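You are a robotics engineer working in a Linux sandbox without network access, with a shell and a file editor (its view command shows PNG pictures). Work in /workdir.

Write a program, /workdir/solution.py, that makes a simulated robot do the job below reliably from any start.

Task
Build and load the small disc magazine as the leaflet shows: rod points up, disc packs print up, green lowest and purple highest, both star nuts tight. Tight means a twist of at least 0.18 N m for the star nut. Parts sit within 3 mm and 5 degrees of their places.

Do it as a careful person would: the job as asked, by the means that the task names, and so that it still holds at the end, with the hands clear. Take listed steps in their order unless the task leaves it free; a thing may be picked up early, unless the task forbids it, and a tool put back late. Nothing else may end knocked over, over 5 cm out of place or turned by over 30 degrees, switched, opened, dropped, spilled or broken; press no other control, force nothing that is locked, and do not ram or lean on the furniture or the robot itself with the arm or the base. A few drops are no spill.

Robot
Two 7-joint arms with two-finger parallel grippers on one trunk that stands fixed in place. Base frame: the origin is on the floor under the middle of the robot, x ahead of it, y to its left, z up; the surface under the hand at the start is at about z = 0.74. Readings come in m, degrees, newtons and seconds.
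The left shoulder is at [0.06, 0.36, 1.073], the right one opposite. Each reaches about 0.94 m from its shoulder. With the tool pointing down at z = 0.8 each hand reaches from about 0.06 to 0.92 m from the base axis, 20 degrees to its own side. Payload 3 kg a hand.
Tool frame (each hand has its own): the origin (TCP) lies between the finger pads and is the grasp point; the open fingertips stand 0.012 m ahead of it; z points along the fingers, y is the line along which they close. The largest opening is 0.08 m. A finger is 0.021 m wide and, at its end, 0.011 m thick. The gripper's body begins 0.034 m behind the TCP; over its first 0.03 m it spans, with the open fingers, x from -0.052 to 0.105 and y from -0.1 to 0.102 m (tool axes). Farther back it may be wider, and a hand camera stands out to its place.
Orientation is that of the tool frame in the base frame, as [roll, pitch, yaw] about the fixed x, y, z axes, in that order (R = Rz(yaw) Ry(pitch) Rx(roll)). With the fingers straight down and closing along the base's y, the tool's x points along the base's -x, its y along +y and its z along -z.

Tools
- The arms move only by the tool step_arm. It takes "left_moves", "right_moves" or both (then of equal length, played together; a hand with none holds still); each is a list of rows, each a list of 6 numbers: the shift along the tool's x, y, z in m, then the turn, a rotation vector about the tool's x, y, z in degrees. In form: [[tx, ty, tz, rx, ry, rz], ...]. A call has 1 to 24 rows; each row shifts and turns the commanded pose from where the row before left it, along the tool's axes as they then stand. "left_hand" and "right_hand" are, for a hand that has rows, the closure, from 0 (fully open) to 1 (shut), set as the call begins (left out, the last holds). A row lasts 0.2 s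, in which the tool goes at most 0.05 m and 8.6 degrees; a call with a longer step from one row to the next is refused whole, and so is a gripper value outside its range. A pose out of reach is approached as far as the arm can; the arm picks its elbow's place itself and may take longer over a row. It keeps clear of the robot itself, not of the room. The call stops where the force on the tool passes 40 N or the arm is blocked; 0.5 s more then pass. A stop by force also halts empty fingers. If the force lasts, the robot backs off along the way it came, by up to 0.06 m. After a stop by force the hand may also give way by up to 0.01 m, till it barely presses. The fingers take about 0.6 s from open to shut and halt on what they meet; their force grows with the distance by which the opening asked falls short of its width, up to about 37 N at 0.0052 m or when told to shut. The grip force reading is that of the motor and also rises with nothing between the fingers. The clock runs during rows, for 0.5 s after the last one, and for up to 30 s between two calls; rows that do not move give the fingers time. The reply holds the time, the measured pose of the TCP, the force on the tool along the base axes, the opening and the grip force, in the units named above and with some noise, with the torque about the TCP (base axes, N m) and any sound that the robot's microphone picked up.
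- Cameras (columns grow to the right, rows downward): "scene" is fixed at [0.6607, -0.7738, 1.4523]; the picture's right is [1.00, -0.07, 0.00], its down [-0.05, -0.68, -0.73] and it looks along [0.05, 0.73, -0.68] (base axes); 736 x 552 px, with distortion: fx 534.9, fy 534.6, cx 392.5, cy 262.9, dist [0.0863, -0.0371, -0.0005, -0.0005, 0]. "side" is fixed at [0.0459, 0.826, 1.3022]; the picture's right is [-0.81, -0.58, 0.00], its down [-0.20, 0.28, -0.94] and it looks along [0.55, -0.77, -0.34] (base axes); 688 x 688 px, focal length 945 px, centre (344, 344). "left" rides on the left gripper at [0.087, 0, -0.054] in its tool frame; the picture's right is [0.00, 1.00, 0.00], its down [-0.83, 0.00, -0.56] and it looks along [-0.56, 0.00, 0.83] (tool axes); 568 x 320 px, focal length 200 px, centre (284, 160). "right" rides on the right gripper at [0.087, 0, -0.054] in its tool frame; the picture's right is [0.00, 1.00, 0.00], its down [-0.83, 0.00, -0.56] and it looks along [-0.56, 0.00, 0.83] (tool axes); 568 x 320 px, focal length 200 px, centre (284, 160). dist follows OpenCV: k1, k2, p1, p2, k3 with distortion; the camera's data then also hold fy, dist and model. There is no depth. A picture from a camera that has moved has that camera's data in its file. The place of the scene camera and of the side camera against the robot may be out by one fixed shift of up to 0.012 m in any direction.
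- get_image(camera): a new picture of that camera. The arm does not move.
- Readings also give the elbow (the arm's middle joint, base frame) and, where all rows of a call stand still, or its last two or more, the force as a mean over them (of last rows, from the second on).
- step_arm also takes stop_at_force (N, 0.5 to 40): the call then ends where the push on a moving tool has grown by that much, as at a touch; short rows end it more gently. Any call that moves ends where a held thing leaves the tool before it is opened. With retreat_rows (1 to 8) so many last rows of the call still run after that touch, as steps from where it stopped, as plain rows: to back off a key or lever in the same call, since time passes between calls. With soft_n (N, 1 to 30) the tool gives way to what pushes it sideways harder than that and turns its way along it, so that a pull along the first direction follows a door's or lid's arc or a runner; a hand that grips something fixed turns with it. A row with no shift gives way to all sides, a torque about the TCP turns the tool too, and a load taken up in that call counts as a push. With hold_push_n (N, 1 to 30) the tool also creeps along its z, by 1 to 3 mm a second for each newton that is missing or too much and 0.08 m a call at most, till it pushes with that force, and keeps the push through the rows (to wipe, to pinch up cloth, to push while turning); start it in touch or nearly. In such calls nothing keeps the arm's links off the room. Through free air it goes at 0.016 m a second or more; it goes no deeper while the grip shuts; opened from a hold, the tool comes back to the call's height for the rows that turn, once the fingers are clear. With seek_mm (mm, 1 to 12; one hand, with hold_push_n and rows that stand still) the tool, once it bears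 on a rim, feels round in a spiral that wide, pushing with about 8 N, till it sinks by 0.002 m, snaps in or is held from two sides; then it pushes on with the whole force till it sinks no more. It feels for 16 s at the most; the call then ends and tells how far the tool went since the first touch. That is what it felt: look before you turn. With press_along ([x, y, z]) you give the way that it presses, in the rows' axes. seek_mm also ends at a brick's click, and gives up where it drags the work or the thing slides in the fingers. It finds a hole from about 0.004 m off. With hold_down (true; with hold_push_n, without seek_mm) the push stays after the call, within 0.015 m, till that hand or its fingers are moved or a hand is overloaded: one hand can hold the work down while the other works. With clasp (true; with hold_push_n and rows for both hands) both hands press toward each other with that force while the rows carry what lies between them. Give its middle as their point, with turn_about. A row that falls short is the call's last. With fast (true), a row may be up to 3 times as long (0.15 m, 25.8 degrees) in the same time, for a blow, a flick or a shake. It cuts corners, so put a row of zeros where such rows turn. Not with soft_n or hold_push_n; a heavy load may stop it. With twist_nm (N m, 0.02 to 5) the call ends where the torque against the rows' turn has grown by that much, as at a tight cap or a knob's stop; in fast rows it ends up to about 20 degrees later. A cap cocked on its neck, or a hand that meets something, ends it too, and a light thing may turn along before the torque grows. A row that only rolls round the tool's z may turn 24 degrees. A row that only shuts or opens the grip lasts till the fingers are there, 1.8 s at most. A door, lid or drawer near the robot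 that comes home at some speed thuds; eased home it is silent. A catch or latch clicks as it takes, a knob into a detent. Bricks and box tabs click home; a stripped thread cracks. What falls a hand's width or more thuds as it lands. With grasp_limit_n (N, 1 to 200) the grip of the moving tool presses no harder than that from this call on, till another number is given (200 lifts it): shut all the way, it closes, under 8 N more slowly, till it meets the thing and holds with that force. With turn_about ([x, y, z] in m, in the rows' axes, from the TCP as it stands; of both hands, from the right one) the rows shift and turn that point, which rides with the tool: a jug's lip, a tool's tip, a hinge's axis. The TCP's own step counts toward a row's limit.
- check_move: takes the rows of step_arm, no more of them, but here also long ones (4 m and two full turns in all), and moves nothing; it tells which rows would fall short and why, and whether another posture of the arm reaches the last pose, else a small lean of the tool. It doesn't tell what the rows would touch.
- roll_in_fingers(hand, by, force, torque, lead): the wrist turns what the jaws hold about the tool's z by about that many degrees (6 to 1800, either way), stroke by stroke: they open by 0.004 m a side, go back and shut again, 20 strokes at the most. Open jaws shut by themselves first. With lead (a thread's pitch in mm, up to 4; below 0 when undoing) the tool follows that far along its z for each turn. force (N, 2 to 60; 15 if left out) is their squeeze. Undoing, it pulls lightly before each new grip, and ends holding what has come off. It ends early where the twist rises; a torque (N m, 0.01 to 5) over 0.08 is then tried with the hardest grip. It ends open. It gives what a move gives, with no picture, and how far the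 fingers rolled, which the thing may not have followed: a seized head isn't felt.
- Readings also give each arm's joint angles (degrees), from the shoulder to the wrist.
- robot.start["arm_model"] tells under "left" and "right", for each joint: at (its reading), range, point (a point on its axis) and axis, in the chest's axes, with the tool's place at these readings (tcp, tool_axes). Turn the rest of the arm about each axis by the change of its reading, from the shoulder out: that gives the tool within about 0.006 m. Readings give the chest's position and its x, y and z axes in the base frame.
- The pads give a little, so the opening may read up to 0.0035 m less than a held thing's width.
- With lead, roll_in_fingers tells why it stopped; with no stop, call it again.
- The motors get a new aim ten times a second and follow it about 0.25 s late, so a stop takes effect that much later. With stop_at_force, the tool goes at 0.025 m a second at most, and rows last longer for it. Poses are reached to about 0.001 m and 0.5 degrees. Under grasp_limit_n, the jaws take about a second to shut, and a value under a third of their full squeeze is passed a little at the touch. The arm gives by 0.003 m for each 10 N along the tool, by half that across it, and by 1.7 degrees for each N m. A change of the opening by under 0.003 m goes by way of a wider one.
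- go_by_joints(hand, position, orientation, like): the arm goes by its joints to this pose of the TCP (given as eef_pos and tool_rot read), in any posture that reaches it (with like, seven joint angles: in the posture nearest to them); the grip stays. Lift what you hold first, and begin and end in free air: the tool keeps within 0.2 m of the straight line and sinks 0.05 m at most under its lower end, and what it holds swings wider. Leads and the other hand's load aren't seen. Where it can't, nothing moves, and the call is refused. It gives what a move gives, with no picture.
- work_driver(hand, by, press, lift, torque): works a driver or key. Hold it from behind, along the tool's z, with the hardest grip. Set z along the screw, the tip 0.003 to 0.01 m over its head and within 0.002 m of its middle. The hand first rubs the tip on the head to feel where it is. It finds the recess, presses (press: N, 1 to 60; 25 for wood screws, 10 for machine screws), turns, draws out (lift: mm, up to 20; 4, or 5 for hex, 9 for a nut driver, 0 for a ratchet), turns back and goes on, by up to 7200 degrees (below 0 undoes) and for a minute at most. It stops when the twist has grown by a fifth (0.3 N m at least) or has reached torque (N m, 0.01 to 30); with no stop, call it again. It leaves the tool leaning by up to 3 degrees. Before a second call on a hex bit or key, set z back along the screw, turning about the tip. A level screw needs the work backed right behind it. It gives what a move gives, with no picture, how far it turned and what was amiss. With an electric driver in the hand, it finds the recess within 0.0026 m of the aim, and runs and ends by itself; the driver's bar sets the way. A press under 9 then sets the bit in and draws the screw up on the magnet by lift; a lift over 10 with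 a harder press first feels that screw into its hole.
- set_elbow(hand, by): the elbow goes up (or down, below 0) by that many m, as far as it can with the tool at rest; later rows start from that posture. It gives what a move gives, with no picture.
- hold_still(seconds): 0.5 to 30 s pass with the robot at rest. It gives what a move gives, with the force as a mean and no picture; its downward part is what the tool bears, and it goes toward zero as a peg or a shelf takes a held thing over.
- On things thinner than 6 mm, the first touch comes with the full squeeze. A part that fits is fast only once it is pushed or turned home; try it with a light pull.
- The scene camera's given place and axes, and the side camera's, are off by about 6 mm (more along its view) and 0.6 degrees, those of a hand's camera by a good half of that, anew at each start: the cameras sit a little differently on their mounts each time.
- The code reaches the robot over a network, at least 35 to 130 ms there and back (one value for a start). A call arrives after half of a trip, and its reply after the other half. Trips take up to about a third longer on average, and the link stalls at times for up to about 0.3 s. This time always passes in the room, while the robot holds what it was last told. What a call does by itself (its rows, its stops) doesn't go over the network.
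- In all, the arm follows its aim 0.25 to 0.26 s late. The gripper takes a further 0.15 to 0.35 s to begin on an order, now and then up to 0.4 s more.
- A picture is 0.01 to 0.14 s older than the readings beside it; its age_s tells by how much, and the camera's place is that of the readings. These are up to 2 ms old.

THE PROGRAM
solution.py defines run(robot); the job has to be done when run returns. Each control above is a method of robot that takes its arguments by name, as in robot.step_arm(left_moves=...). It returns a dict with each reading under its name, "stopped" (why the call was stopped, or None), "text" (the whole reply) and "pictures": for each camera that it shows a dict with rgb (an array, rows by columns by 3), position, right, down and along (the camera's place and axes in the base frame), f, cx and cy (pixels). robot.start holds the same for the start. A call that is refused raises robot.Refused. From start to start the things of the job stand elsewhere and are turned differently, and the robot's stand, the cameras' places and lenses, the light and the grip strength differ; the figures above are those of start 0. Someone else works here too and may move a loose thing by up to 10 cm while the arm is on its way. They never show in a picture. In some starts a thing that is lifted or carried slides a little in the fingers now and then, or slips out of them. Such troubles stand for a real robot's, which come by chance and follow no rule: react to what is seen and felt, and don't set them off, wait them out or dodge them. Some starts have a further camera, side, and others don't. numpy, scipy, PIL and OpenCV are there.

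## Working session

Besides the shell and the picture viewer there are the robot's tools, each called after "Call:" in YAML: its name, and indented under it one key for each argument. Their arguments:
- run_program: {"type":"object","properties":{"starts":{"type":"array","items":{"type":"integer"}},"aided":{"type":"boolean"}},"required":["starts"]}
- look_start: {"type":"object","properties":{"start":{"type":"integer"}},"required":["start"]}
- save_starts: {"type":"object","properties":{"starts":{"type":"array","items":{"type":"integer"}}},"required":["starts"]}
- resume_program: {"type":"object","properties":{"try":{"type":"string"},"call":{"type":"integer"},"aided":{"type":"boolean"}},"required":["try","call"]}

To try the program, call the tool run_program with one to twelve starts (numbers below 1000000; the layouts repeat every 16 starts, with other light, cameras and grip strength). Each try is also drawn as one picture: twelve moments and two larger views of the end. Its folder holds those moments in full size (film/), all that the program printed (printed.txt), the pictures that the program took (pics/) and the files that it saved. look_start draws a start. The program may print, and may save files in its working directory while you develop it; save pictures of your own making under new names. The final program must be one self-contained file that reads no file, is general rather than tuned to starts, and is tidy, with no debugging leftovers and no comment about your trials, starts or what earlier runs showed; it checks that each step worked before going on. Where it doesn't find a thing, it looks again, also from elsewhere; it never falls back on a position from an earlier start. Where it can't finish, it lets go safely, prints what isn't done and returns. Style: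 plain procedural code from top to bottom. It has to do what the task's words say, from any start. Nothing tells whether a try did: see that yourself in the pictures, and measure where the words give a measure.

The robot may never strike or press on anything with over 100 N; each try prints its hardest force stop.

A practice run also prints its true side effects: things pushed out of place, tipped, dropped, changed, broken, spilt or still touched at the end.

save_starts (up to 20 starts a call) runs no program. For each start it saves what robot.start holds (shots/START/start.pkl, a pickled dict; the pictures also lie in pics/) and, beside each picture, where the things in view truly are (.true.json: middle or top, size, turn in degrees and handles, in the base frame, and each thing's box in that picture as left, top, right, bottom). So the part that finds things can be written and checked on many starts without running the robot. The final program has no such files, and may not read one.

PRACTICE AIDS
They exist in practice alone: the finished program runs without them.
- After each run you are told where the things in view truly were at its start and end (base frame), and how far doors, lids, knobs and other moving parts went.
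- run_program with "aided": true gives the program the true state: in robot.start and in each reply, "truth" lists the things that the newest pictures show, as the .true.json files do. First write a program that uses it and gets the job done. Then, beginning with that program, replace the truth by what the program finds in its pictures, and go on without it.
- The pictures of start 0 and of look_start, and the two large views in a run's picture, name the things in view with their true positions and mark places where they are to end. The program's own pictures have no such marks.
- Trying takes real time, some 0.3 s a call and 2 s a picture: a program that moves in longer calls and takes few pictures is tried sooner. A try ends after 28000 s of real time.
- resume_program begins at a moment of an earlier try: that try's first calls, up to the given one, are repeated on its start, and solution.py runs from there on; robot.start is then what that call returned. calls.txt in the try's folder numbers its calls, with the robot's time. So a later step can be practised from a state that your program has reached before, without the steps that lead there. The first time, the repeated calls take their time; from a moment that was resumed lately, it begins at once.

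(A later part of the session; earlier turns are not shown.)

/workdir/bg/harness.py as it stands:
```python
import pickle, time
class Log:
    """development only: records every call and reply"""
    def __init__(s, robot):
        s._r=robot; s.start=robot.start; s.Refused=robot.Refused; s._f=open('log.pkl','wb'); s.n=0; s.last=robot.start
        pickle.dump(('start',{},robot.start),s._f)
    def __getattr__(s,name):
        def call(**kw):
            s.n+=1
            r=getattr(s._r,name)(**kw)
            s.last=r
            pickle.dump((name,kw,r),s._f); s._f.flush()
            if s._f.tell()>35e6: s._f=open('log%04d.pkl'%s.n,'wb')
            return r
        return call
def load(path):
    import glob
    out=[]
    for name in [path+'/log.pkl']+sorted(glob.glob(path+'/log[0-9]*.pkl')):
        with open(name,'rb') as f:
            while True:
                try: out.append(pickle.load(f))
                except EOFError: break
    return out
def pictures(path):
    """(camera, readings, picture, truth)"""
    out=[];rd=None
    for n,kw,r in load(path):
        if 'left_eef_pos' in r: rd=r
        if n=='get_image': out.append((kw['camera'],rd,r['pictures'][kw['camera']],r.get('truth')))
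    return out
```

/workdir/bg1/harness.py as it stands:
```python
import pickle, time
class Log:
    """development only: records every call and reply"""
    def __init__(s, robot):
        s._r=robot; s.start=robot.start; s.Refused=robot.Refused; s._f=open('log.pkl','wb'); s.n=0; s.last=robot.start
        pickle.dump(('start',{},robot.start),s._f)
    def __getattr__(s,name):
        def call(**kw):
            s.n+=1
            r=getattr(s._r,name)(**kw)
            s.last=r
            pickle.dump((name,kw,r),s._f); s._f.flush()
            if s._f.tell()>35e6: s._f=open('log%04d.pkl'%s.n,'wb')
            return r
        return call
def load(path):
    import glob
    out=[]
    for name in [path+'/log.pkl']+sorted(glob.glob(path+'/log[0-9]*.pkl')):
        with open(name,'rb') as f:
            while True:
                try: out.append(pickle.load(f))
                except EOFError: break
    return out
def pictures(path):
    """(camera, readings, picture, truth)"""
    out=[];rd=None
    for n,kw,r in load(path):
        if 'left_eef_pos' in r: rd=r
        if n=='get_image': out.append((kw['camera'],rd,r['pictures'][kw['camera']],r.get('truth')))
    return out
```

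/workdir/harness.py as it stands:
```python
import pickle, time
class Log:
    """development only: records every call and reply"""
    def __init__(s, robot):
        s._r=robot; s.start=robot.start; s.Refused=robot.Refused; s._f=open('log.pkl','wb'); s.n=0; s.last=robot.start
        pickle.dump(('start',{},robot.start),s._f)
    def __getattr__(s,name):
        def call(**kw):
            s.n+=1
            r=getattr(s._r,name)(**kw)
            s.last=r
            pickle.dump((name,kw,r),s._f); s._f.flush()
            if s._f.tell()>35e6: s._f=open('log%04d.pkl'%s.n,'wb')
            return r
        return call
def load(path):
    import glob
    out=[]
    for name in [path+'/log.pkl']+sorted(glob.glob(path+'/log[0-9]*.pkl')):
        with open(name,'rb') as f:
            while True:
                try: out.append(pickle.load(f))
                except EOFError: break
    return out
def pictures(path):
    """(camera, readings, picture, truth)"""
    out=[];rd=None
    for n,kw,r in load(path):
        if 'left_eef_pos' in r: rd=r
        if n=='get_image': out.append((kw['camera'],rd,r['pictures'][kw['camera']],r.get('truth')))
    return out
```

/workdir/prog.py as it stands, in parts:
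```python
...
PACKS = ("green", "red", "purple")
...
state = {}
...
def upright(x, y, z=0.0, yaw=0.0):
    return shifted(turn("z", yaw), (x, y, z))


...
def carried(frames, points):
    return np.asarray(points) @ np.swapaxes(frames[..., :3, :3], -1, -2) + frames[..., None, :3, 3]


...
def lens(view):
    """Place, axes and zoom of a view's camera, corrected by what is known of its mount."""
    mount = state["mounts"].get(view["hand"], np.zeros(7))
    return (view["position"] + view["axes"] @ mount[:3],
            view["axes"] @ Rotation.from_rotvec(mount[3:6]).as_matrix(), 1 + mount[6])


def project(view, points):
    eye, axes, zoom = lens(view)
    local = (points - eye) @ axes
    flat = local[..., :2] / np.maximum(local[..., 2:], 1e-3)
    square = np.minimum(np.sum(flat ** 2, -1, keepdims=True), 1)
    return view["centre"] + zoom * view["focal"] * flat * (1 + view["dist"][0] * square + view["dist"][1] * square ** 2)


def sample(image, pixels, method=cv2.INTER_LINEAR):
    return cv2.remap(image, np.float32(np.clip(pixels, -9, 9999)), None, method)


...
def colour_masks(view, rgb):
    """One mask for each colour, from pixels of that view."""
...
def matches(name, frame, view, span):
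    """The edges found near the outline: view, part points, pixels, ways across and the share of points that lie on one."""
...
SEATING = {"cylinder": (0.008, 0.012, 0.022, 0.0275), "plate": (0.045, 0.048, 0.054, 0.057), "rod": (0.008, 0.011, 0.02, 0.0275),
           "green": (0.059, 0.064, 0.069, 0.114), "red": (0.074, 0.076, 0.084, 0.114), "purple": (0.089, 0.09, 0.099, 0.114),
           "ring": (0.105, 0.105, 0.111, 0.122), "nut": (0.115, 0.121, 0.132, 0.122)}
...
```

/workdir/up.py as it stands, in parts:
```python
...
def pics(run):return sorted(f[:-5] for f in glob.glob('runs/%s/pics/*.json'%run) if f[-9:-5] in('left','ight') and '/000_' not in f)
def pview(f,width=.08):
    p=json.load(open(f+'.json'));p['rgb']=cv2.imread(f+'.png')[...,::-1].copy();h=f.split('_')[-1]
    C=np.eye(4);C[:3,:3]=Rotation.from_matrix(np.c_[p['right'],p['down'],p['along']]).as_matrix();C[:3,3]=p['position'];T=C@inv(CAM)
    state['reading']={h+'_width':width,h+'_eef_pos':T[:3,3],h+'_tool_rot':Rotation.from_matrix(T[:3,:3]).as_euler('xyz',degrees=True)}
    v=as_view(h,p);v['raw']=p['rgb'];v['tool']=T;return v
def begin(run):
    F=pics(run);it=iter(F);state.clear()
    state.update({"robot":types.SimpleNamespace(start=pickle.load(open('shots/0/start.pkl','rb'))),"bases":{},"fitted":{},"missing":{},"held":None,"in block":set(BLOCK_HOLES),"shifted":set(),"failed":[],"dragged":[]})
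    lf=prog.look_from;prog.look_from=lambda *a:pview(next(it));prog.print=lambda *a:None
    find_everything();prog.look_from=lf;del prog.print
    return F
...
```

Call:
run_program:
  starts: [188,189,190,191,192,193,194,195,196,197,198,199]
  aided: false

```text
start 188: the program ran to its end; ended at 1312 s after 606 calls; force stops 0; side effects: none; picture: runs/035_start188/film.png
truly, at the start (base frame, m): lift cylinder middle [0.65, 0.045, 0.764], turned -61.0 degrees; lift plate middle [0.833, 0.182, 0.747], turned 163.0 degrees; guide rod middle [0.72, 0.23, 0.801], turned -91.0 degrees; guide rod middle [0.719, 0.184, 0.801], turned -91.0 degrees; guide rod middle [0.718, 0.138, 0.801], turned -91.0 degrees; guide rod middle [0.717, 0.092, 0.801], turned -91.0 degrees; fine disc pack middle [0.607, -0.192, 0.747], turned 1.0 degrees; medium disc pack middle [0.588, 0.12, 0.747], turned 38.0 degrees; coarse disc pack middle [0.726, -0.166, 0.747], turned 168.0 degrees; ring plate middle [0.728, -0.244, 0.745], turned -179.0 degrees; star nut middle [0.706, -0.368, 0.749], turned -19.0 degrees; star nut middle [0.85, -0.229, 0.749], turned -121.0 degrees; rod block middle [0.718, 0.161, 0.754], turned -91.0 degrees
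truly, at the end (base frame, m): lift cylinder middle [0.73, -0.03, 0.772], turned 35.0 degrees; lift plate middle [0.73, -0.03, 0.792], turned 88.0 degrees; guide rod middle [0.748, -0.005, 0.801], turned -110.0 degrees; guide rod middle [0.712, -0.005, 0.801], turned -165.0 degrees; guide rod middle [0.712, -0.056, 0.801], turned -75.0 degrees; guide rod middle [0.748, -0.056, 0.801], turned -66.0 degrees; fine disc pack middle [0.731, -0.03, 0.806], turned 21.0 degrees; medium disc pack middle [0.73, -0.03, 0.821], turned 27.0 degrees; coarse disc pack middle [0.731, -0.03, 0.836], turned -173.0 degrees; ring plate middle [0.73, -0.03, 0.85], turned -90.0 degrees; star nut middle [0.73, -0.082, 0.864], turned -39.0 degrees; star nut middle [0.73, 0.022, 0.864], turned -107.0 degrees
The nut 2 is not seen where it should be.
The magazine is built and loaded.

start 189: the program ran to its end; ended at 1655 s after 731 calls; force stops 0; side effects: none; picture: runs/035_start189/film.png
truly, at the start (base frame, m): lift cylinder middle [0.776, -0.183, 0.764], turned -20.0 degrees; lift plate middle [0.565, 0.045, 0.747], turned 103.0 degrees; guide rod middle [0.864, 0.275, 0.801], turned -121.0 degrees; guide rod middle [0.841, 0.235, 0.801], turned -121.0 degrees; guide rod middle [0.817, 0.196, 0.801], turned -121.0 degrees; guide rod middle [0.793, 0.156, 0.801], turned -121.0 degrees; fine disc pack middle [0.913, -0.153, 0.747], turned -57.0 degrees; medium disc pack middle [0.667, 0.099, 0.747], turned 18.0 degrees; coarse disc pack middle [0.686, -0.434, 0.747], turned -174.0 degrees; ring plate middle [0.644, -0.15, 0.745], turned -84.0 degrees; star nut middle [0.874, 0.038, 0.749], turned 25.0 degrees; star nut middle [0.815, -0.315, 0.749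], turned -172.0 degrees; vane block middle [0.635, 0.94, 0.75], turned -90.0 degrees
truly, at the end (base frame, m): lift cylinder middle [0.73, -0.03, 0.772], turned -2.0 degrees; lift plate middle [0.731, -0.03, 0.792], turned 83.0 degrees; guide rod middle [0.712, -0.055, 0.801], turned -146.0 degrees; guide rod middle [0.712, -0.004, 0.801], turned 146.0 degrees; guide rod middle [0.748, -0.055, 0.801], turned -175.0 degrees; guide rod middle [0.748, -0.004, 0.801], turned -134.0 degrees; fine disc pack middle [0.73, -0.029, 0.806], turned -163.0 degrees; medium disc pack middle [0.73, -0.03, 0.821], turned 3.0 degrees; coarse disc pack middle [0.73, -0.029, 0.836], turned -134.0 degrees; ring plate middle [0.73, -0.029, 0.85], turned -90.0 degrees; star nut middle [0.73, 0.022, 0.864], turned 124.0 degrees; star nut middle [0.73, -0.082, 0.864], turned 168.0 degrees
The cylinder slipped out of the fingers.
The ring slipped out of the fingers.
The right hand met something on its way down.
The ring slipped out of the fingers.
The left arm was stopped: stopped in row 3 (left hand): the held thing left the tool; the commanded pose is now the measured one
The ring slipped out of the fingers.
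The magazine is built and loaded.

start 190: the program ran to its end; ended at 1116 s after 491 calls; force stops 0; side effects: none; picture: runs/035_start190/film.png
truly, at the start (base frame, m): lift cylinder middle [0.596, 0.069, 0.764], turned 6.0 degrees; lift plate middle [0.585, 0.133, 0.747], turned 172.0 degrees; guide rod middle [0.808, 0.332, 0.801], turned -77.0 degrees; guide rod middle [0.819, 0.287, 0.801], turned -77.0 degrees; guide rod middle [0.829, 0.242, 0.801], turned -77.0 degrees; guide rod middle [0.84, 0.197, 0.801], turned -77.0 degrees; fine disc pack middle [0.608, -0.149, 0.747], turned 88.0 degrees; medium disc pack middle [0.813, 0.032, 0.747], turned -176.0 degrees; coarse disc pack middle [0.622, 0.006, 0.747], turned -89.0 degrees; ring plate middle [0.748, -0.217, 0.745], turned 10.0 degrees; star nut middle [0.624, -0.254, 0.749], turned -120.0 degrees; star nut middle [0.818, -0.099, 0.749], turned -42.0 degrees
truly, at the end (base frame, m): lift cylinder middle [0.73, 0.02, 0.772], turned -13.0 degrees; lift plate middle [0.73, 0.02, 0.792], turned 147.0 degrees; guide rod middle [0.748, 0.045, 0.801], turned -100.0 degrees; guide rod middle [0.748, -0.006, 0.801], turned -115.0 degrees; guide rod middle [0.712, 0.045, 0.801], turned -160.0 degrees; guide rod middle [0.712, -0.006, 0.801], turned -109.0 degrees; fine disc pack middle [0.73, 0.021, 0.806], turned 104.0 degrees; medium disc pack middle [0.73, 0.02, 0.821], turned -72.0 degrees; coarse disc pack middle [0.73, 0.02, 0.836], turned -38.0 degrees; ring plate middle [0.73, 0.02, 0.85], turned 90.0 degrees; star nut middle [0.73, -0.032, 0.864], turned -136.0 degrees; star nut middle [0.73, 0.072, 0.864], turned 8.0 degrees; worn disc middle [0.72, -0.8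, 0.754], turned -50.0 degrees; rod block middle [0.824, 0.265, 0.754], turned -77.0 degrees
The magazine is built and loaded.

start 191: the program ran to its end; ended at 1223 s after 564 calls; force stops 0; side effects: none; picture: runs/035_start191/film.png
truly, at the start (base frame, m): lift cylinder middle [0.942, 0.304, 0.764], turned 125.0 degrees; lift plate middle [0.589, 0.289, 0.747], turned -140.0 degrees; guide rod middle [0.805, 0.376, 0.801], turned -92.0 degrees; guide rod middle [0.803, 0.33, 0.801], turned -92.0 degrees; guide rod middle [0.801, 0.284, 0.801], turned -92.0 degrees; guide rod middle [0.8, 0.238, 0.801], turned -92.0 degrees; fine disc pack middle [0.586, -0.24, 0.747], turned 61.0 degrees; medium disc pack middle [0.932, -0.226, 0.747], turned 172.0 degrees; coarse disc pack middle [0.745, -0.353, 0.747], turned 94.0 degrees; ring plate middle [0.772, -0.159, 0.745], turned -67.0 degrees; star nut middle [0.809, 0.025, 0.749], turned -65.0 degrees; star nut middle [0.606, -0.006, 0.749], turned 163.0 degrees; rod block middle [0.802, 0.307, 0.754], turned -92.0 degrees
truly, at the end (base frame, m): lift cylinder middle [0.73, 0.07, 0.772], turned -140.0 degrees; lift plate middle [0.73, 0.07, 0.792], turned -150.0 degrees; guide rod middle [0.712, 0.095, 0.801], turned 174.0 degrees; guide rod middle [0.748, 0.095, 0.801], turned -110.0 degrees; guide rod middle [0.748, 0.044, 0.801], turned -129.0 degrees; guide rod middle [0.712, 0.044, 0.801], turned -84.0 degrees; fine disc pack middle [0.73, 0.07, 0.806], turned 91.0 degrees; medium disc pack middle [0.73, 0.07, 0.821], turned 69.0 degrees; coarse disc pack middle [0.73, 0.071, 0.836], turned 134.0 degrees; ring plate middle [0.729, 0.069, 0.85], turned -90.0 degrees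; star nut middle [0.73, 0.018, 0.864], turned 33.0 degrees; star nut middle [0.73, 0.122, 0.864], turned -169.0 degrees; worn disc middle [0.72, -0.75, 0.754], turned -50.0 degrees; rod block middle [0.802, 0.307, 0.754], turned -92.0 degrees
The green is not seen where it should be.
The magazine is built and loaded.

start 192: the program ran to its end; ended at 1061 s after 453 calls; force stops 0; side effects: none; picture: runs/035_start192/film.png
truly, at the start (base frame, m): lift cylinder middle [0.653, 0.13, 0.764], turned 120.0 degrees; lift plate middle [0.643, 0.06, 0.747], turned -76.0 degrees; guide rod middle [0.795, 0.247, 0.801], turned -53.0 degrees; guide rod middle [0.822, 0.21, 0.801], turned -53.0 degrees; guide rod middle [0.85, 0.173, 0.801], turned -53.0 degrees; guide rod middle [0.878, 0.137, 0.801], turned -53.0 degrees; fine disc pack middle [0.66, -0.192, 0.747], turned -25.0 degrees; medium disc pack middle [0.787, -0.256, 0.747], turned -148.0 degrees; coarse disc pack middle [0.693, -0.297, 0.747], turned -18.0 degrees; ring plate middle [0.756, -0.41, 0.745], turned 160.0 degrees; star nut middle [0.747, -0.152, 0.749], turned -12.0 degrees; star nut middle [0.867, -0.063, 0.749], turned -118.0 degrees; rod block middle [0.836, 0.192, 0.754], turned -53.0 degrees
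truly, at the end (base frame, m): lift cylinder middle [0.73, -0.031, 0.772], turned 103.0 degrees; lift plate middle [0.73, -0.031, 0.792], turned -131.0 degrees; guide rod middle [0.748, -0.005, 0.801], turned -75.0 degrees; guide rod middle [0.748, -0.056, 0.801], turned -104.0 degrees; guide rod middle [0.712, -0.005, 0.801], turned -171.0 degrees; guide rod middle [0.712, -0.056, 0.801], turned -60.0 degrees; fine disc pack middle [0.73, -0.03, 0.806], turned -6.0 degrees; medium disc pack middle [0.73, -0.029, 0.821], turned -124.0 degrees; coarse disc pack middle [0.731, -0.03, 0.836], turned 12.0 degrees; ring plate middle [0.73, -0.03, 0.85], turned -90.0 degrees; star nut middle [0.73, -0.082, 0.864], turned -58.0 degrees; star nut middle [0.73, 0.022, 0.864], turned -74.0 degrees
The magazine is built and loaded.

start 193: the program ran to its end; ended at 1124 s after 516 calls; force stops 0; side effects: none; picture: runs/035_start193/film.png
truly, at the start (base frame, m): lift cylinder middle [0.836, 0.159, 0.764], turned 126.0 degrees; lift plate middle [0.899, 0.305, 0.747], turned -134.0 degrees; guide rod middle [0.784, 0.485, 0.801], turned -88.0 degrees; guide rod middle [0.786, 0.439, 0.801], turned -88.0 degrees; guide rod middle [0.788, 0.393, 0.801], turned -88.0 degrees; guide rod middle [0.79, 0.347, 0.801], turned -88.0 degrees; fine disc pack middle [0.68, -0.105, 0.747], turned -168.0 degrees; medium disc pack middle [0.615, 0.209, 0.747], turned 50.0 degrees; coarse disc pack middle [0.665, 0.026, 0.747], turned -57.0 degrees; ring plate middle [0.819, -0.057, 0.745], turned 86.0 degrees; star nut middle [0.893, 0.152, 0.749], turned 23.0 degrees; star nut middle [0.661, 0.121, 0.749], turned 128.0 degrees; rod block middle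 [0.787, 0.416, 0.754], turned -88.0 degrees
truly, at the end (base frame, m): lift cylinder middle [0.73, 0.169, 0.772], turned 23.0 degrees; lift plate middle [0.73, 0.169, 0.792], turned 95.0 degrees; guide rod middle [0.712, 0.144, 0.801], turned -100.0 degrees; guide rod middle [0.748, 0.144, 0.801], turned -140.0 degrees; guide rod middle [0.748, 0.195, 0.801], turned -104.0 degrees; guide rod middle [0.712, 0.195, 0.801], turned -175.0 degrees; fine disc pack middle [0.73, 0.169, 0.806], turned -168.0 degrees; medium disc pack middle [0.73, 0.169, 0.821], turned 26.0 degrees; coarse disc pack middle [0.73, 0.169, 0.836], turned -62.0 degrees; ring plate middle [0.73, 0.17, 0.85], turned 90.0 degrees; star nut middle [0.73, 0.222, 0.864], turned -43.0 degrees; star nut middle [0.73, 0.118, 0.864], turned 27.0 degrees; worn disc middle [0.72, -0.65, 0.754], turned -50.0 degrees; rod block middle [0.787, 0.416, 0.754], turned -88.0 degrees; new disc middle [0.75, -0.84, 0.848], turned -90.0 degrees
The magazine is built and loaded.

start 194: the program ran to its end; ended at 1472 s after 750 calls; force stops 0; side effects: none; picture: runs/035_start194/film.png
truly, at the start (base frame, m): lift cylinder middle [0.564, 0.291, 0.764], turned 27.0 degrees; lift plate middle [0.689, 0.35, 0.747], turned 100.0 degrees; guide rod middle [0.797, 0.382, 0.801], turned -84.0 degrees; guide rod middle [0.802, 0.336, 0.801], turned -84.0 degrees; guide rod middle [0.806, 0.29, 0.801], turned -84.0 degrees; guide rod middle [0.811, 0.244, 0.801], turned -84.0 degrees; fine disc pack middle [0.667, -0.045, 0.747], turned -142.0 degrees; medium disc pack middle [0.644, 0.115, 0.747], turned -62.0 degrees; coarse disc pack middle [0.861, -0.24, 0.747], turned -141.0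 degrees; ring plate middle [0.657, -0.346, 0.745], turned -109.0 degrees; star nut middle [0.716, 0.248, 0.749], turned 51.0 degrees; star nut middle [0.603, 0.044, 0.749], turned 131.0 degrees; rod block middle [0.804, 0.313, 0.754], turned -84.0 degrees
truly, at the end (base frame, m): lift cylinder middle [0.73, 0.069, 0.772], turned 14.0 degrees; lift plate middle [0.73, 0.069, 0.792], turned 80.0 degrees; guide rod middle [0.748, 0.044, 0.801], turned -135.0 degrees; guide rod middle [0.712, 0.095, 0.801], turned -15.0 degrees; guide rod middle [0.712, 0.044, 0.801], turned -82.0 degrees; guide rod middle [0.748, 0.095, 0.801], turned -95.0 degrees; fine disc pack middle [0.73, 0.069, 0.806], turned -122.0 degrees; medium disc pack middle [0.729, 0.069, 0.821], turned -122.0 degrees; coarse disc pack middle [0.73, 0.071, 0.836], turned -91.0 degrees; ring plate middle [0.731, 0.069, 0.85], turned -90.0 degrees; star nut middle [0.73, 0.018, 0.864], turned 3.0 degrees; star nut middle [0.73, 0.122, 0.864], turned 62.0 degrees; worn disc middle [0.72, -0.75, 0.754], turned -50.0 degrees; rod block middle [0.804, 0.313, 0.754], turned -84.0 degrees
The cylinder is not seen where it should be.
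The rod 2 does not go in.
The ring slipped out of the fingers.
The magazine is built and loaded.

start 195: the program ran to its end; ended at 1095 s after 494 calls; force stops 0; side effects: none; picture: runs/035_start195/film.png
truly, at the start (base frame, m): lift cylinder middle [0.666, 0.201, 0.764], turned -70.0 degrees; lift plate middle [0.615, -0.084, 0.747], turned 40.0 degrees; guide rod middle [0.78, 0.278, 0.801], turned -64.0 degrees; guide rod middle [0.8, 0.236, 0.801], turned -64.0 degrees; guide rod middle [0.82, 0.195, 0.801], turned -64.0 degrees; guide rod middle [0.84, 0.153, 0.801], turned -64.0 degrees; fine disc pack middle [0.628, -0.198, 0.747], turned -172.0 degrees; medium disc pack middle [0.735, -0.328, 0.747], turned -122.0 degrees; coarse disc pack middle [0.849, -0.463, 0.747], turned 134.0 degrees; ring plate middle [0.864, -0.126, 0.745], turned -2.0 degrees; star nut middle [0.772, -0.235, 0.749], turned 44.0 degrees; star nut middle [0.59, -0.396, 0.749], turned -123.0 degrees; rod block middle [0.81, 0.215, 0.754], turned -64.0 degrees
truly, at the end (base frame, m): lift cylinder middle [0.73, -0.031, 0.772], turned -76.0 degrees; lift plate middle [0.73, -0.03, 0.792], turned 35.0 degrees; guide rod middle [0.748, -0.056, 0.801], turned -175.0 degrees; guide rod middle [0.748, -0.005, 0.801], turned -85.0 degrees; guide rod middle [0.712, -0.005, 0.801], turned -141.0 degrees; guide rod middle [0.712, -0.056, 0.801], turned -64.0 degrees; fine disc pack middle [0.73, -0.03, 0.806], turned -152.0 degrees; medium disc pack middle [0.73, -0.03, 0.821], turned -77.0 degrees; coarse disc pack middle [0.73, -0.03, 0.836], turned -166.0 degrees; ring plate middle [0.73, -0.031, 0.85], turned 90.0 degrees; star nut middle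 [0.73, -0.082, 0.864], turned 26.0 degrees; star nut middle [0.73, 0.022, 0.864], turned -118.0 degrees
The fingers did not get hold of the red.
The red is not seen where it should be.
The magazine is built and loaded.

start 196: the program ran to its end; ended at 1187 s after 489 calls; force stops 0; side effects: none; picture: runs/035_start196/film.png
truly, at the start (base frame, m): lift cylinder middle [0.599, -0.017, 0.764], turned 139.0 degrees; lift plate middle [0.805, 0.005, 0.747], turned 128.0 degrees; guide rod middle [0.702, 0.355, 0.801], turned -82.0 degrees; guide rod middle [0.709, 0.309, 0.801], turned -82.0 degrees; guide rod middle [0.716, 0.264, 0.801], turned -82.0 degrees; guide rod middle [0.722, 0.218, 0.801], turned -82.0 degrees; fine disc pack middle [0.648, -0.104, 0.747], turned 100.0 degrees; medium disc pack middle [0.654, 0.125, 0.747], turned 71.0 degrees; coarse disc pack middle [0.627, -0.232, 0.747], turned -11.0 degrees; ring plate middle [0.806, -0.177, 0.745], turned 101.0 degrees; star nut middle [0.9, 0.094, 0.749], turned 54.0 degrees; star nut middle [0.797, 0.079, 0.749], turned -143.0 degrees; rod block middle [0.712, 0.286, 0.754], turned -82.0 degrees
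truly, at the end (base frame, m): lift cylinder middle [0.731, 0.07, 0.772], turned 156.0 degrees; lift plate middle [0.731, 0.07, 0.792], turned -140.0 degrees; guide rod middle [0.748, 0.044, 0.801], turned -130.0 degrees; guide rod middle [0.712, 0.044, 0.801], turned -75.0 degrees; guide rod middle [0.712, 0.095, 0.801], turned -165.0 degrees; guide rod middle [0.748, 0.095, 0.801], turned -90.0 degrees; fine disc pack middle [0.73, 0.069, 0.806], turned 105.0 degrees; medium disc pack middle [0.73, 0.069, 0.821], turned -5.0 degrees; coarse disc pack middle [0.731, 0.07, 0.836], turned 9.0 degrees; ring plate middle [0.731, 0.07, 0.85], turned 90.0 degrees; star nut middle [0.73, 0.018, 0.864], turned -47.0 degrees; star nut middle [0.73, 0.122, 0.864], turned 99.0 degrees; rod block middle [0.712, 0.286, 0.754], turned -82.0 degrees; worn disc middle [0.72, -0.75, 0.754], turned -50.0 degrees
The magazine is built and loaded.

start 197: the program ran to its end; ended at 1477 s after 633 calls; force stops 0; side effects: none; picture: runs/035_start197/film.png
truly, at the start (base frame, m): lift cylinder middle [0.569, 0.0, 0.764], turned -112.0 degrees; lift plate middle [0.676, 0.235, 0.747], turned 7.0 degrees; guide rod middle [0.885, 0.366, 0.801], turned -120.0 degrees; guide rod middle [0.863, 0.326, 0.801], turned -120.0 degrees; guide rod middle [0.84, 0.287, 0.801], turned -120.0 degrees; guide rod middle [0.817, 0.247, 0.801], turned -120.0 degrees; fine disc pack middle [0.592, -0.268, 0.747], turned 141.0 degrees; medium disc pack middle [0.562, 0.188, 0.747], turned 134.0 degrees; coarse disc pack middle [0.823, -0.063, 0.747], turned 98.0 degrees; ring plate middle [0.652, -0.033, 0.745], turned 103.0 degrees; star nut middle [0.618, 0.111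, 0.749], turned -114.0 degrees; star nut middle [0.795, -0.158, 0.749], turned -108.0 degrees; rod block middle [0.851, 0.306, 0.754], turned -120.0 degrees
truly, at the end (base frame, m): lift cylinder middle [0.73, 0.07, 0.772], turned -95.0 degrees; lift plate middle [0.73, 0.069, 0.792], turned -4.0 degrees; guide rod middle [0.712, 0.044, 0.801], turned 88.0 degrees; guide rod middle [0.712, 0.095, 0.801], turned 144.0 degrees; guide rod middle [0.748, 0.044, 0.801], turned -160.0 degrees; guide rod middle [0.748, 0.095, 0.801], turned -130.0 degrees; fine disc pack middle [0.731, 0.07, 0.806], turned 165.0 degrees; medium disc pack middle [0.73, 0.069, 0.821], turned 120.0 degrees; coarse disc pack middle [0.73, 0.07, 0.836], turned 110.0 degrees; ring plate middle [0.73, 0.069, 0.85], turned 89.0 degrees; star nut middle [0.73, 0.122, 0.864], turned 162.0 degrees; star nut middle [0.73, 0.018, 0.864], turned 78.0 degrees; worn disc middle [0.72, -0.75, 0.754], turned -50.0 degrees; rod block middle [0.851, 0.306, 0.754], turned -120.0 degrees
The block is not seen where it should be.
The rod 4 slipped out of the fingers.
The purple is not seen where it should be.
The nut 1 is not seen where it should be.
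The magazine is built and loaded.

start 198: the program ran to its end; ended at 1014 s after 422 calls; force stops 0; side effects: none; picture: runs/035_start198/film.png
truly, at the start (base frame, m): lift cylinder middle [0.764, 0.231, 0.764], turned 173.0 degrees; lift plate middle [0.717, 0.138, 0.747], turned 137.0 degrees; guide rod middle [0.855, 0.226, 0.801], turned -97.0 degrees; guide rod middle [0.85, 0.18, 0.801], turned -97.0 degrees; guide rod middle [0.845, 0.135, 0.801], turned -97.0 degrees; guide rod middle [0.84, 0.089, 0.801], turned -97.0 degrees; fine disc pack middle [0.738, -0.33, 0.747], turned 120.0 degrees; medium disc pack middle [0.664, -0.306, 0.747], turned -90.0 degrees; coarse disc pack middle [0.722, -0.422, 0.747], turned 60.0 degrees; ring plate middle [0.654, -0.138, 0.745], turned -64.0 degrees; star nut middle [0.811, -0.142, 0.749], turned -73.0 degrees; star nut middle [0.752, -0.166, 0.749], turned 88.0 degrees
truly, at the end (base frame, m): lift cylinder middle [0.73, -0.031, 0.772], turned 155.0 degrees; lift plate middle [0.73, -0.031, 0.792], turned 87.0 degrees; guide rod middle [0.748, -0.005, 0.801], turned -130.0 degrees; guide rod middle [0.748, -0.056, 0.801], turned -14.0 degrees; guide rod middle [0.712, -0.005, 0.801], turned 140.0 degrees; guide rod middle [0.712, -0.056, 0.801], turned -115.0 degrees; fine disc pack middle [0.73, -0.031, 0.806], turned 155.0 degrees; medium disc pack middle [0.73, -0.031, 0.821], turned -60.0 degrees; coarse disc pack middle [0.73, -0.03, 0.836], turned 100.0 degrees; ring plate middle [0.73, -0.03, 0.85], turned -90.0 degrees; star nut middle [0.73, 0.022, 0.864], turned -145.0 degrees; star nut middle [0.73, -0.082, 0.864], turned -119.0 degrees
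The magazine is built and loaded.

start 199: the program ran to its end; ended at 1083 s after 469 calls; force stops 0; side effects: none; picture: runs/035_start199/film.png
truly, at the start (base frame, m): lift cylinder middle [0.798, -0.074, 0.764], turned -152.0 degrees; lift plate middle [0.718, 0.069, 0.747], turned -56.0 degrees; guide rod middle [0.84, 0.168, 0.801], turned -97.0 degrees; guide rod middle [0.834, 0.123, 0.801], turned -97.0 degrees; guide rod middle [0.828, 0.077, 0.801], turned -97.0 degrees; guide rod middle [0.822, 0.031, 0.801], turned -97.0 degrees; fine disc pack middle [0.634, -0.084, 0.747], turned 1.0 degrees; medium disc pack middle [0.839, -0.342, 0.747], turned -14.0 degrees; coarse disc pack middle [0.612, -0.314, 0.747], turned 24.0 degrees; ring plate middle [0.671, -0.539, 0.745], turned 139.0 degrees; star nut middle [0.693, -0.346, 0.749], turned 53.0 degrees; star nut middle [0.791, -0.415, 0.749], turned 50.0 degrees; rod block middle [0.831, 0.1, 0.754], turned -97.0 degrees
truly, at the end (base frame, m): lift cylinder middle [0.73, -0.13, 0.772], turned -80.0 degrees; lift plate middle [0.73, -0.129, 0.792], turned -11.0 degrees; guide rod middle [0.712, -0.105, 0.801], turned -121.0 degrees; guide rod middle [0.748, -0.105, 0.801], turned -70.0 degrees; guide rod middle [0.712, -0.156, 0.801], turned -95.0 degrees; guide rod middle [0.748, -0.156, 0.801], turned -40.0 degrees; fine disc pack middle [0.73, -0.129, 0.806], turned 74.0 degrees; medium disc pack middle [0.73, -0.13, 0.821], turned 25.0 degrees; coarse disc pack middle [0.73, -0.13, 0.836], turned 54.0 degrees; ring plate middle [0.73, -0.131, 0.85], turned -90.0 degrees; star nut middle [0.73, -0.078, 0.864], turned 46.0 degrees; star nut middle [0.73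, -0.182, 0.864], turned 36.0 degrees; vane block middle [0.635, 0.84, 0.75], turned -90.0 degrees
The green slipped out of the fingers.
The magazine is built and loaded.
```

View /workdir/runs/035_start189/film.png

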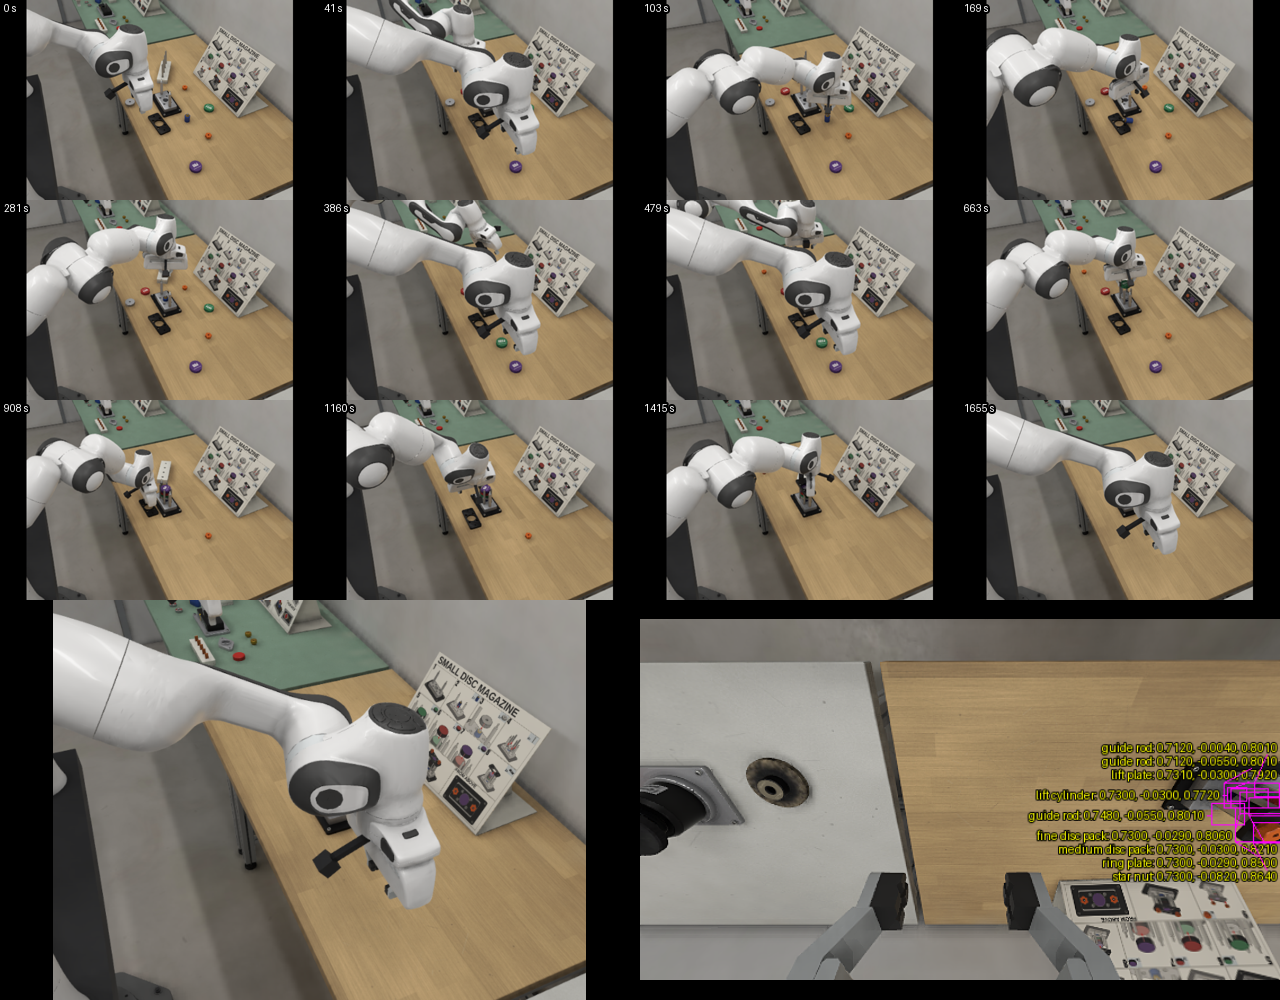

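```bash
cd /workdir; ls runs/035_start189/film; ls runs/035_start189/pics | tail -6; head -5 runs/035_start189/calls.txt | cut -c1-300; python -c "
from PIL import Image
import glob
for f in sorted(glob.glob('runs/035_start189/film/*'))[-3:]:print(f,Image.open(f).size if f.endswith(('png','jpg')) else '')
print(Image.open('runs/035_start189/film.png').size)"
```

```text
00_0s.png
01_41s.png
02_103s.png
03_169s.png
04_281s.png
05_386s.png
06_479s.png
07_663s.png
08_908s.png
09_1160s.png
10_1415s.png
11_1655s.png
743_left.json
743_left.png
745_left.json
745_left.png
785_left.json
785_left.png
1 2.9 s step_arm
2 2.9 s get_image
3 5.0 s step_arm
4 7.7 s step_arm
5 7.8 s get_image
runs/035_start189/film/09_1160s.png (640, 400)
runs/035_start189/film/10_1415s.png (640, 400)
runs/035_start189/film/11_1655s.png (640, 400)
(1280, 1000)
```

```bash
cd /workdir; cat > endsheet.py <<'E'
import glob,cv2,numpy as np,sys
tiles=[]
for d in sorted(glob.glob('runs/%s_start*'%sys.argv[1])):
    f=sorted(glob.glob(d+'/pics/*.png'),key=lambda f:int(f.split('/')[-1].split('_')[0]))[-1]
    im=cv2.imread(f)[20:300,124:444];im=cv2.resize(im,None,fx=1.25,fy=1.25,interpolation=cv2.INTER_CUBIC)
    cv2.putText(im,d[-3:],(5,20),0,.7,(0,255,255),2);tiles.append(im)
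while len(tiles)%4:tiles.append(tiles[0]*0)
cv2.imwrite('v/ends_%s.png'%sys.argv[1],np.vstack([np.hstack(tiles[i:i+4]) for i in range(0,len(tiles),4)]))
E
python endsheet.py 035
```

```text
(no output)
```

View /workdir/v/ends_035.png

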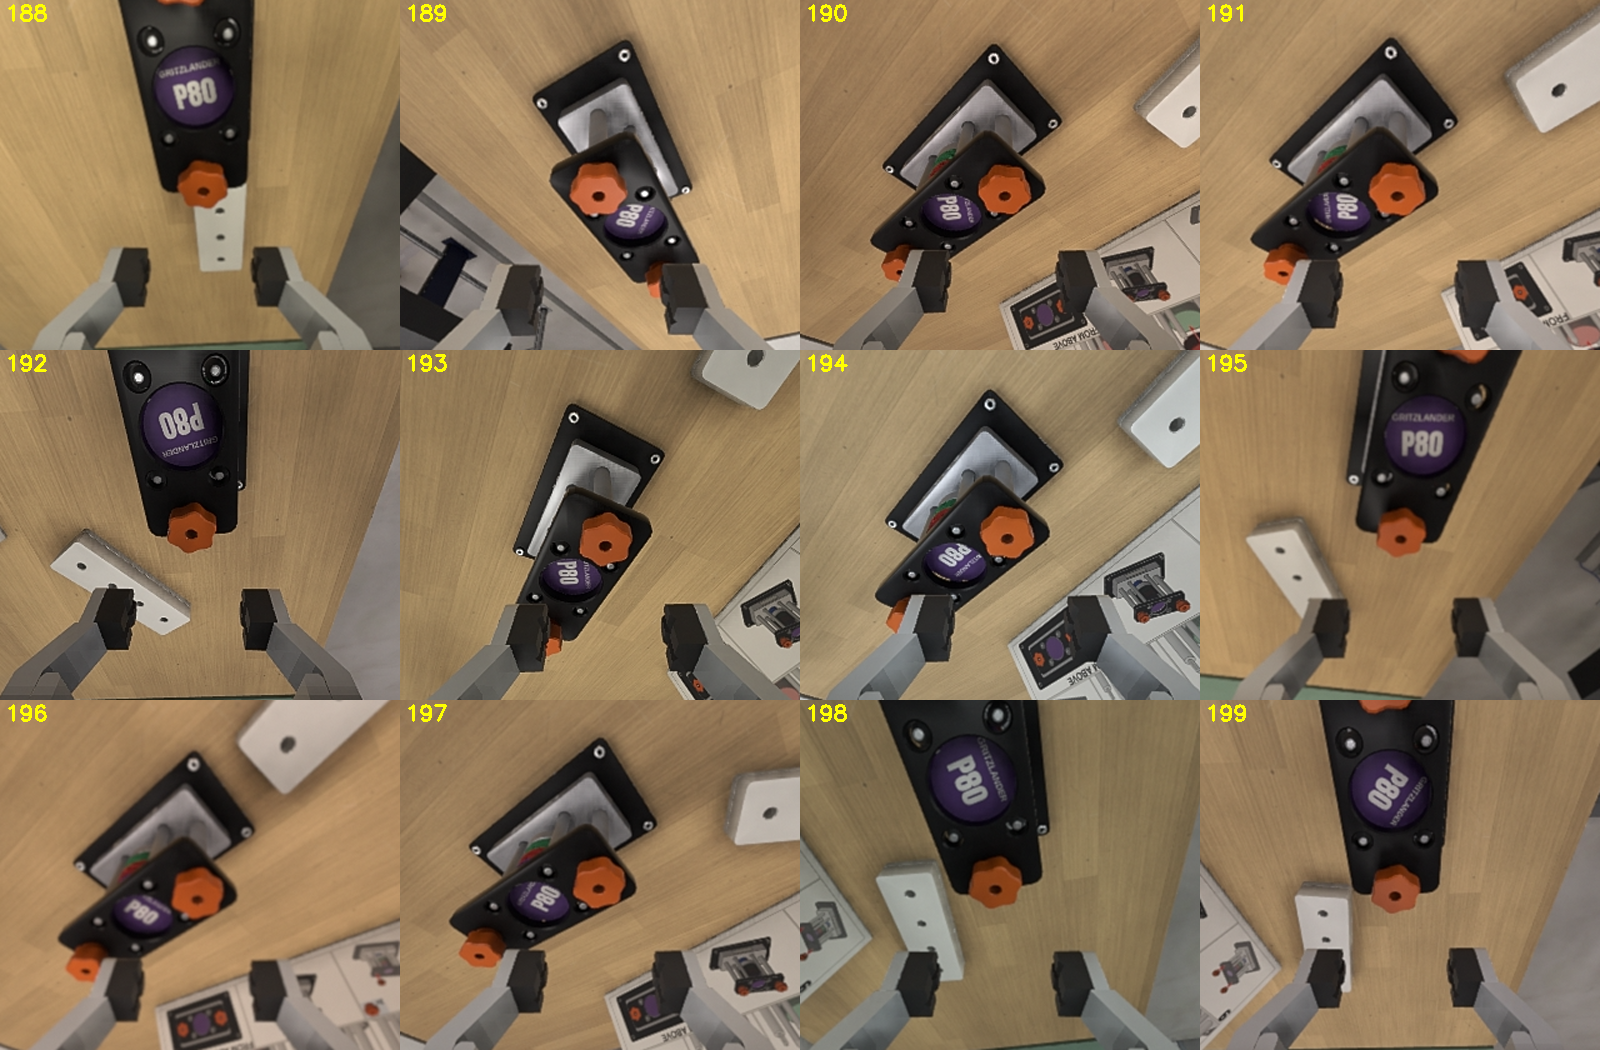

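```bash
cd /workdir; cat > midsheet.py <<'E'
"""for each try: the picture taken after each pack was seated"""
import sys
from up import *
rows=[]
for d in sorted(glob.glob('runs/%s_start*'%sys.argv[1])):
    run=d.split('/')[1];F=sorted(pics(run),key=lambda f:int(f.split('/')[-1].split('_')[0]))
    lf=prog.pics if hasattr(prog,'pics') else None
    import up
    up.pics=lambda r,F=F:F
    begin(run);base=state['things']['base'];best={}
    for f in F[16:]:
        v=pview(f);eye=lens(v)[0]
        if norm(v['tool'][:2,3]-base[:2,3])>.06 or v['tool'][2,3]<.9:continue
        for k in PACKS:
            seat=base@upright(0,0,SEATING[k][0]);c=project(v,carried(seat,[(0,0,.015)]))[0]
            if not(40<c[0]<528 and 40<c[1]<280):continue
            x,y=np.mgrid[-.02:.02:12j,-.02:.02:12j];px=project(v,carried(seat,np.dstack([x,y,x*0+.015])))
            share=colour_masks(v,sample(v['rgb'],px))[k].mean()
            s=matches(k,seat,v,2)[-1]+share
            if share>.3 and s>best.get(k,(0,))[0]:best[k]=s,cv2.resize(cv2.getRectSubPix(v['raw'],(110,110),(float(c[0]),float(c[1]))),(250,250),interpolation=cv2.INTER_CUBIC)
    t=np.hstack([best.get(k,(0,np.zeros((250,250,3),np.uint8)))[1] for k in PACKS[:2]]);cv2.putText(t,d[-3:],(5,20),0,.7,(255,255,0),2);rows.append(t)
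    import importlib;up.pics=pics
while len(rows)%3:rows.append(rows[0]*0)
cv2.imwrite('v/mid_%s.png'%sys.argv[1],np.vstack([np.hstack(rows[i:i+3]) for i in range(0,len(rows),3)])[...,::-1])
E
time python midsheet.py 035
```

```text
real	5m49.752s
user	8m26.090s
sys	0m8.342s
```

View /workdir/v/mid_035.png

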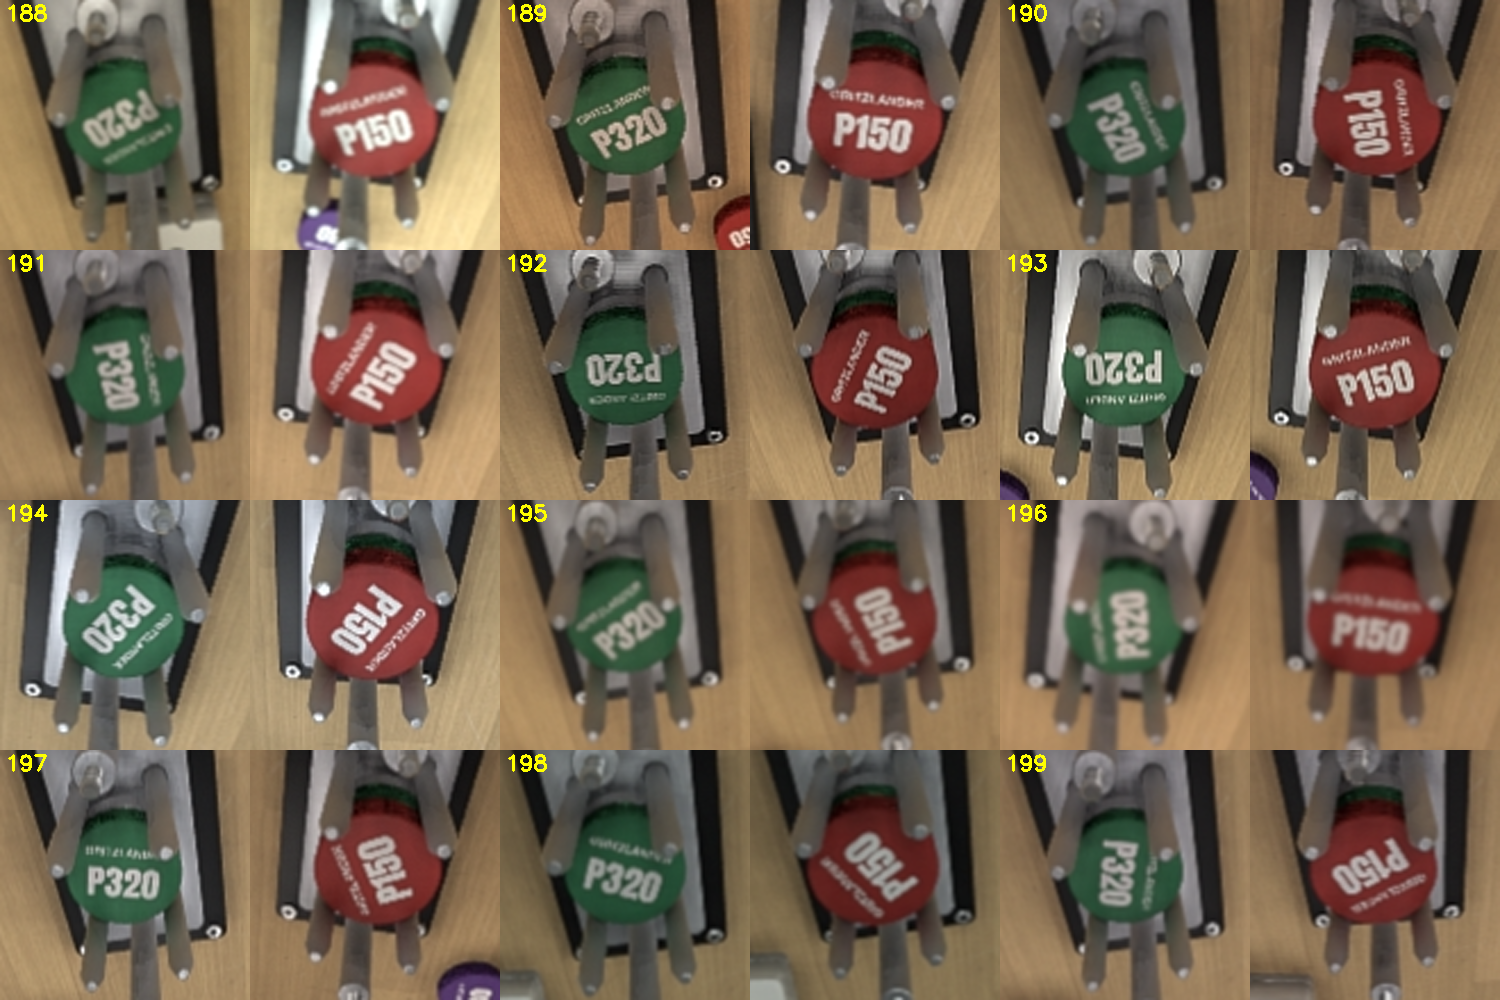

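```bash
cd /workdir; cat showlog.py | head -30; ls runs/035_start194; awk '{print $1,$2,$4}' runs/035_start194/calls.txt | grep -n get_image | awk '{printf "%s:%s ",$1,$2}' | cut -d: -f2- | head -c 3000; echo; sed -n 1,3p runs/035_start194/calls.txt; ls runs/035_start194/pics/*.png | sed 's/.*\///' | sort -n | tr '\n' ' '
```

```text
import sys, numpy as np
from harness import load
np.set_printoptions(suppress=True,linewidth=220,precision=4)
L=load(sys.argv[1]); a,b=int(sys.argv[2]),int(sys.argv[3])
for i,(n,kw,r) in enumerate(L):
    if a<=i<=b:
        h='left' if 'left_moves' in kw or kw.get('hand')=='left' or kw.get('camera')=='left' else 'right'
        k={x:(len(y) if x.endswith('moves') else y) for x,y in kw.items()}
        if h+'_eef_pos' in r:
            print(i,n,k,'t',r['time'],r[h+'_eef_pos'],r[h+'_tool_rot'],'F',r[h+'_contact_force'],'T',r[h+'_torque'],'w',r[h+'_width'],r['stopped'])
        else: print(i,n,k)
calls.txt
film
film.png
pics
printed.txt
solution.py
3:4.3 5:5:7.0 8:8:11.6 10:10:14.1 13:13:23.6 15:15:26.8 17:17:28.9 19:19:32.0 21:21:35.7 23:23:39.4 26:26:57.2 28:28:60.3 30:30:62.4 32:32:65.5 34:34:69.3 36:36:73.2 39:39:98.9 42:42:102.7 46:46:109.5 48:48:112.8 50:50:114.9 52:52:118.0 54:54:121.7 56:56:125.4 58:58:148.6 60:60:151.7 62:62:153.8 64:64:157.0 66:66:160.7 68:68:164.4 72:72:195.7 75:75:199.3 82:82:207.8 84:84:212.8 101:101:234.7 103:103:237.8 109:109:245.2 118:118:256.6 120:120:262.8 136:136:283.6 138:138:287.2 141:141:290.6 156:156:308.2 158:158:311.5 175:175:335.5 177:177:338.3 180:180:341.7 192:192:356.4 194:194:362.5 211:211:386.1 213:213:388.6 216:216:392.2 225:225:403.1 227:227:408.4 383:383:593.8 385:385:598.0 391:391:609.6 394:394:613.4 405:405:626.6 407:407:632.0 422:422:653.2 424:424:657.2 427:427:660.6 435:435:670.0 437:437:674.3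 449:449:692.1 451:451:695.4 456:456:701.8 462:462:709.8 464:464:714.2 486:486:743.8 488:488:746.6 491:491:750.5 503:503:765.4 505:505:769.9 527:527:798.7 530:530:805.4 533:533:809.1 545:545:824.4 548:548:831.2 565:565:852.6 567:567:856.1 570:570:859.9 577:577:869.7 583:583:885.1 585:585:888.2 587:587:890.3 589:589:893.5 591:591:897.2 593:593:900.9 596:596:925.0 598:598:928.3 600:600:930.5 602:602:933.6 604:604:937.3 606:606:941.1 609:609:967.5 612:612:971.4 624:624:986.7 626:626:992.3 632:632:1002.1 635:635:1005.7 646:646:1019.4 648:648:1024.1 665:665:1044.9 667:667:1047.0 670:670:1050.8 677:677:1059.3 679:679:1064.5 704:704:1254.5 706:706:1256.4 709:709:1260.9 720:720:1273.9 722:722:1278.0 749:749:1468.8 

1 2.2 s step_arm
2 4.2 s step_arm
3 4.3 s get_image
000_left.png 000_right.png 000_scene.png 000_side.png 003_left.png 006_left.png 009_right.png 012_right.png 016_left.png 019_left.png 021_left.png 024_left.png 026_left.png 029_left.png 033_right.png 036_right.png 038_right.png 041_right.png 043_right.png 046_right.png 050_left.png 054_left.png 059_left.png 061_left.png 063_left.png 066_left.png 068_left.png 071_left.png 074_left.png 076_left.png 078_left.png 081_left.png 083_left.png 085_left.png 090_left.png 093_left.png 101_left.png 104_left.png 122_left.png 125_left.png 131_left.png 141_left.png 143_left.png 161_left.png 163_left.png 166_left.png 182_left.png 185_left.png 203_left.png 205_left.png 208_left.png 221_left.png 223_left.png 242_left.png 244_left.png 247_left.png 256_left.png 259_left.png 422_left.png 424_left.png 430_left.png 433_left.png 445_left.png 447_left.png 462_left.png 465_left.png 468_left.png 476_left.png 478_left.png 491_left.png 493_left.png 498_left.png 504_left.png 506_left.png 529_left.png 531_left.png 534_left.png 546_left.png 549_left.png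 571_left.png 574_right.png 577_right.png 590_right.png 593_right.png 610_right.png 613_right.png 616_right.png 623_right.png 629_left.png 631_left.png 633_left.png 635_left.png 637_left.png 639_left.png 643_right.png 645_right.png 647_right.png 649_right.png 651_right.png 653_right.png 656_left.png 660_left.png 672_left.png 674_left.png 680_left.png 683_left.png 694_left.png 697_left.png 714_left.png 716_left.png 719_left.png 726_left.png 728_left.png 756_left.png 758_left.png 761_left.png 773_left.png 775_left.png 804_left.png 
```

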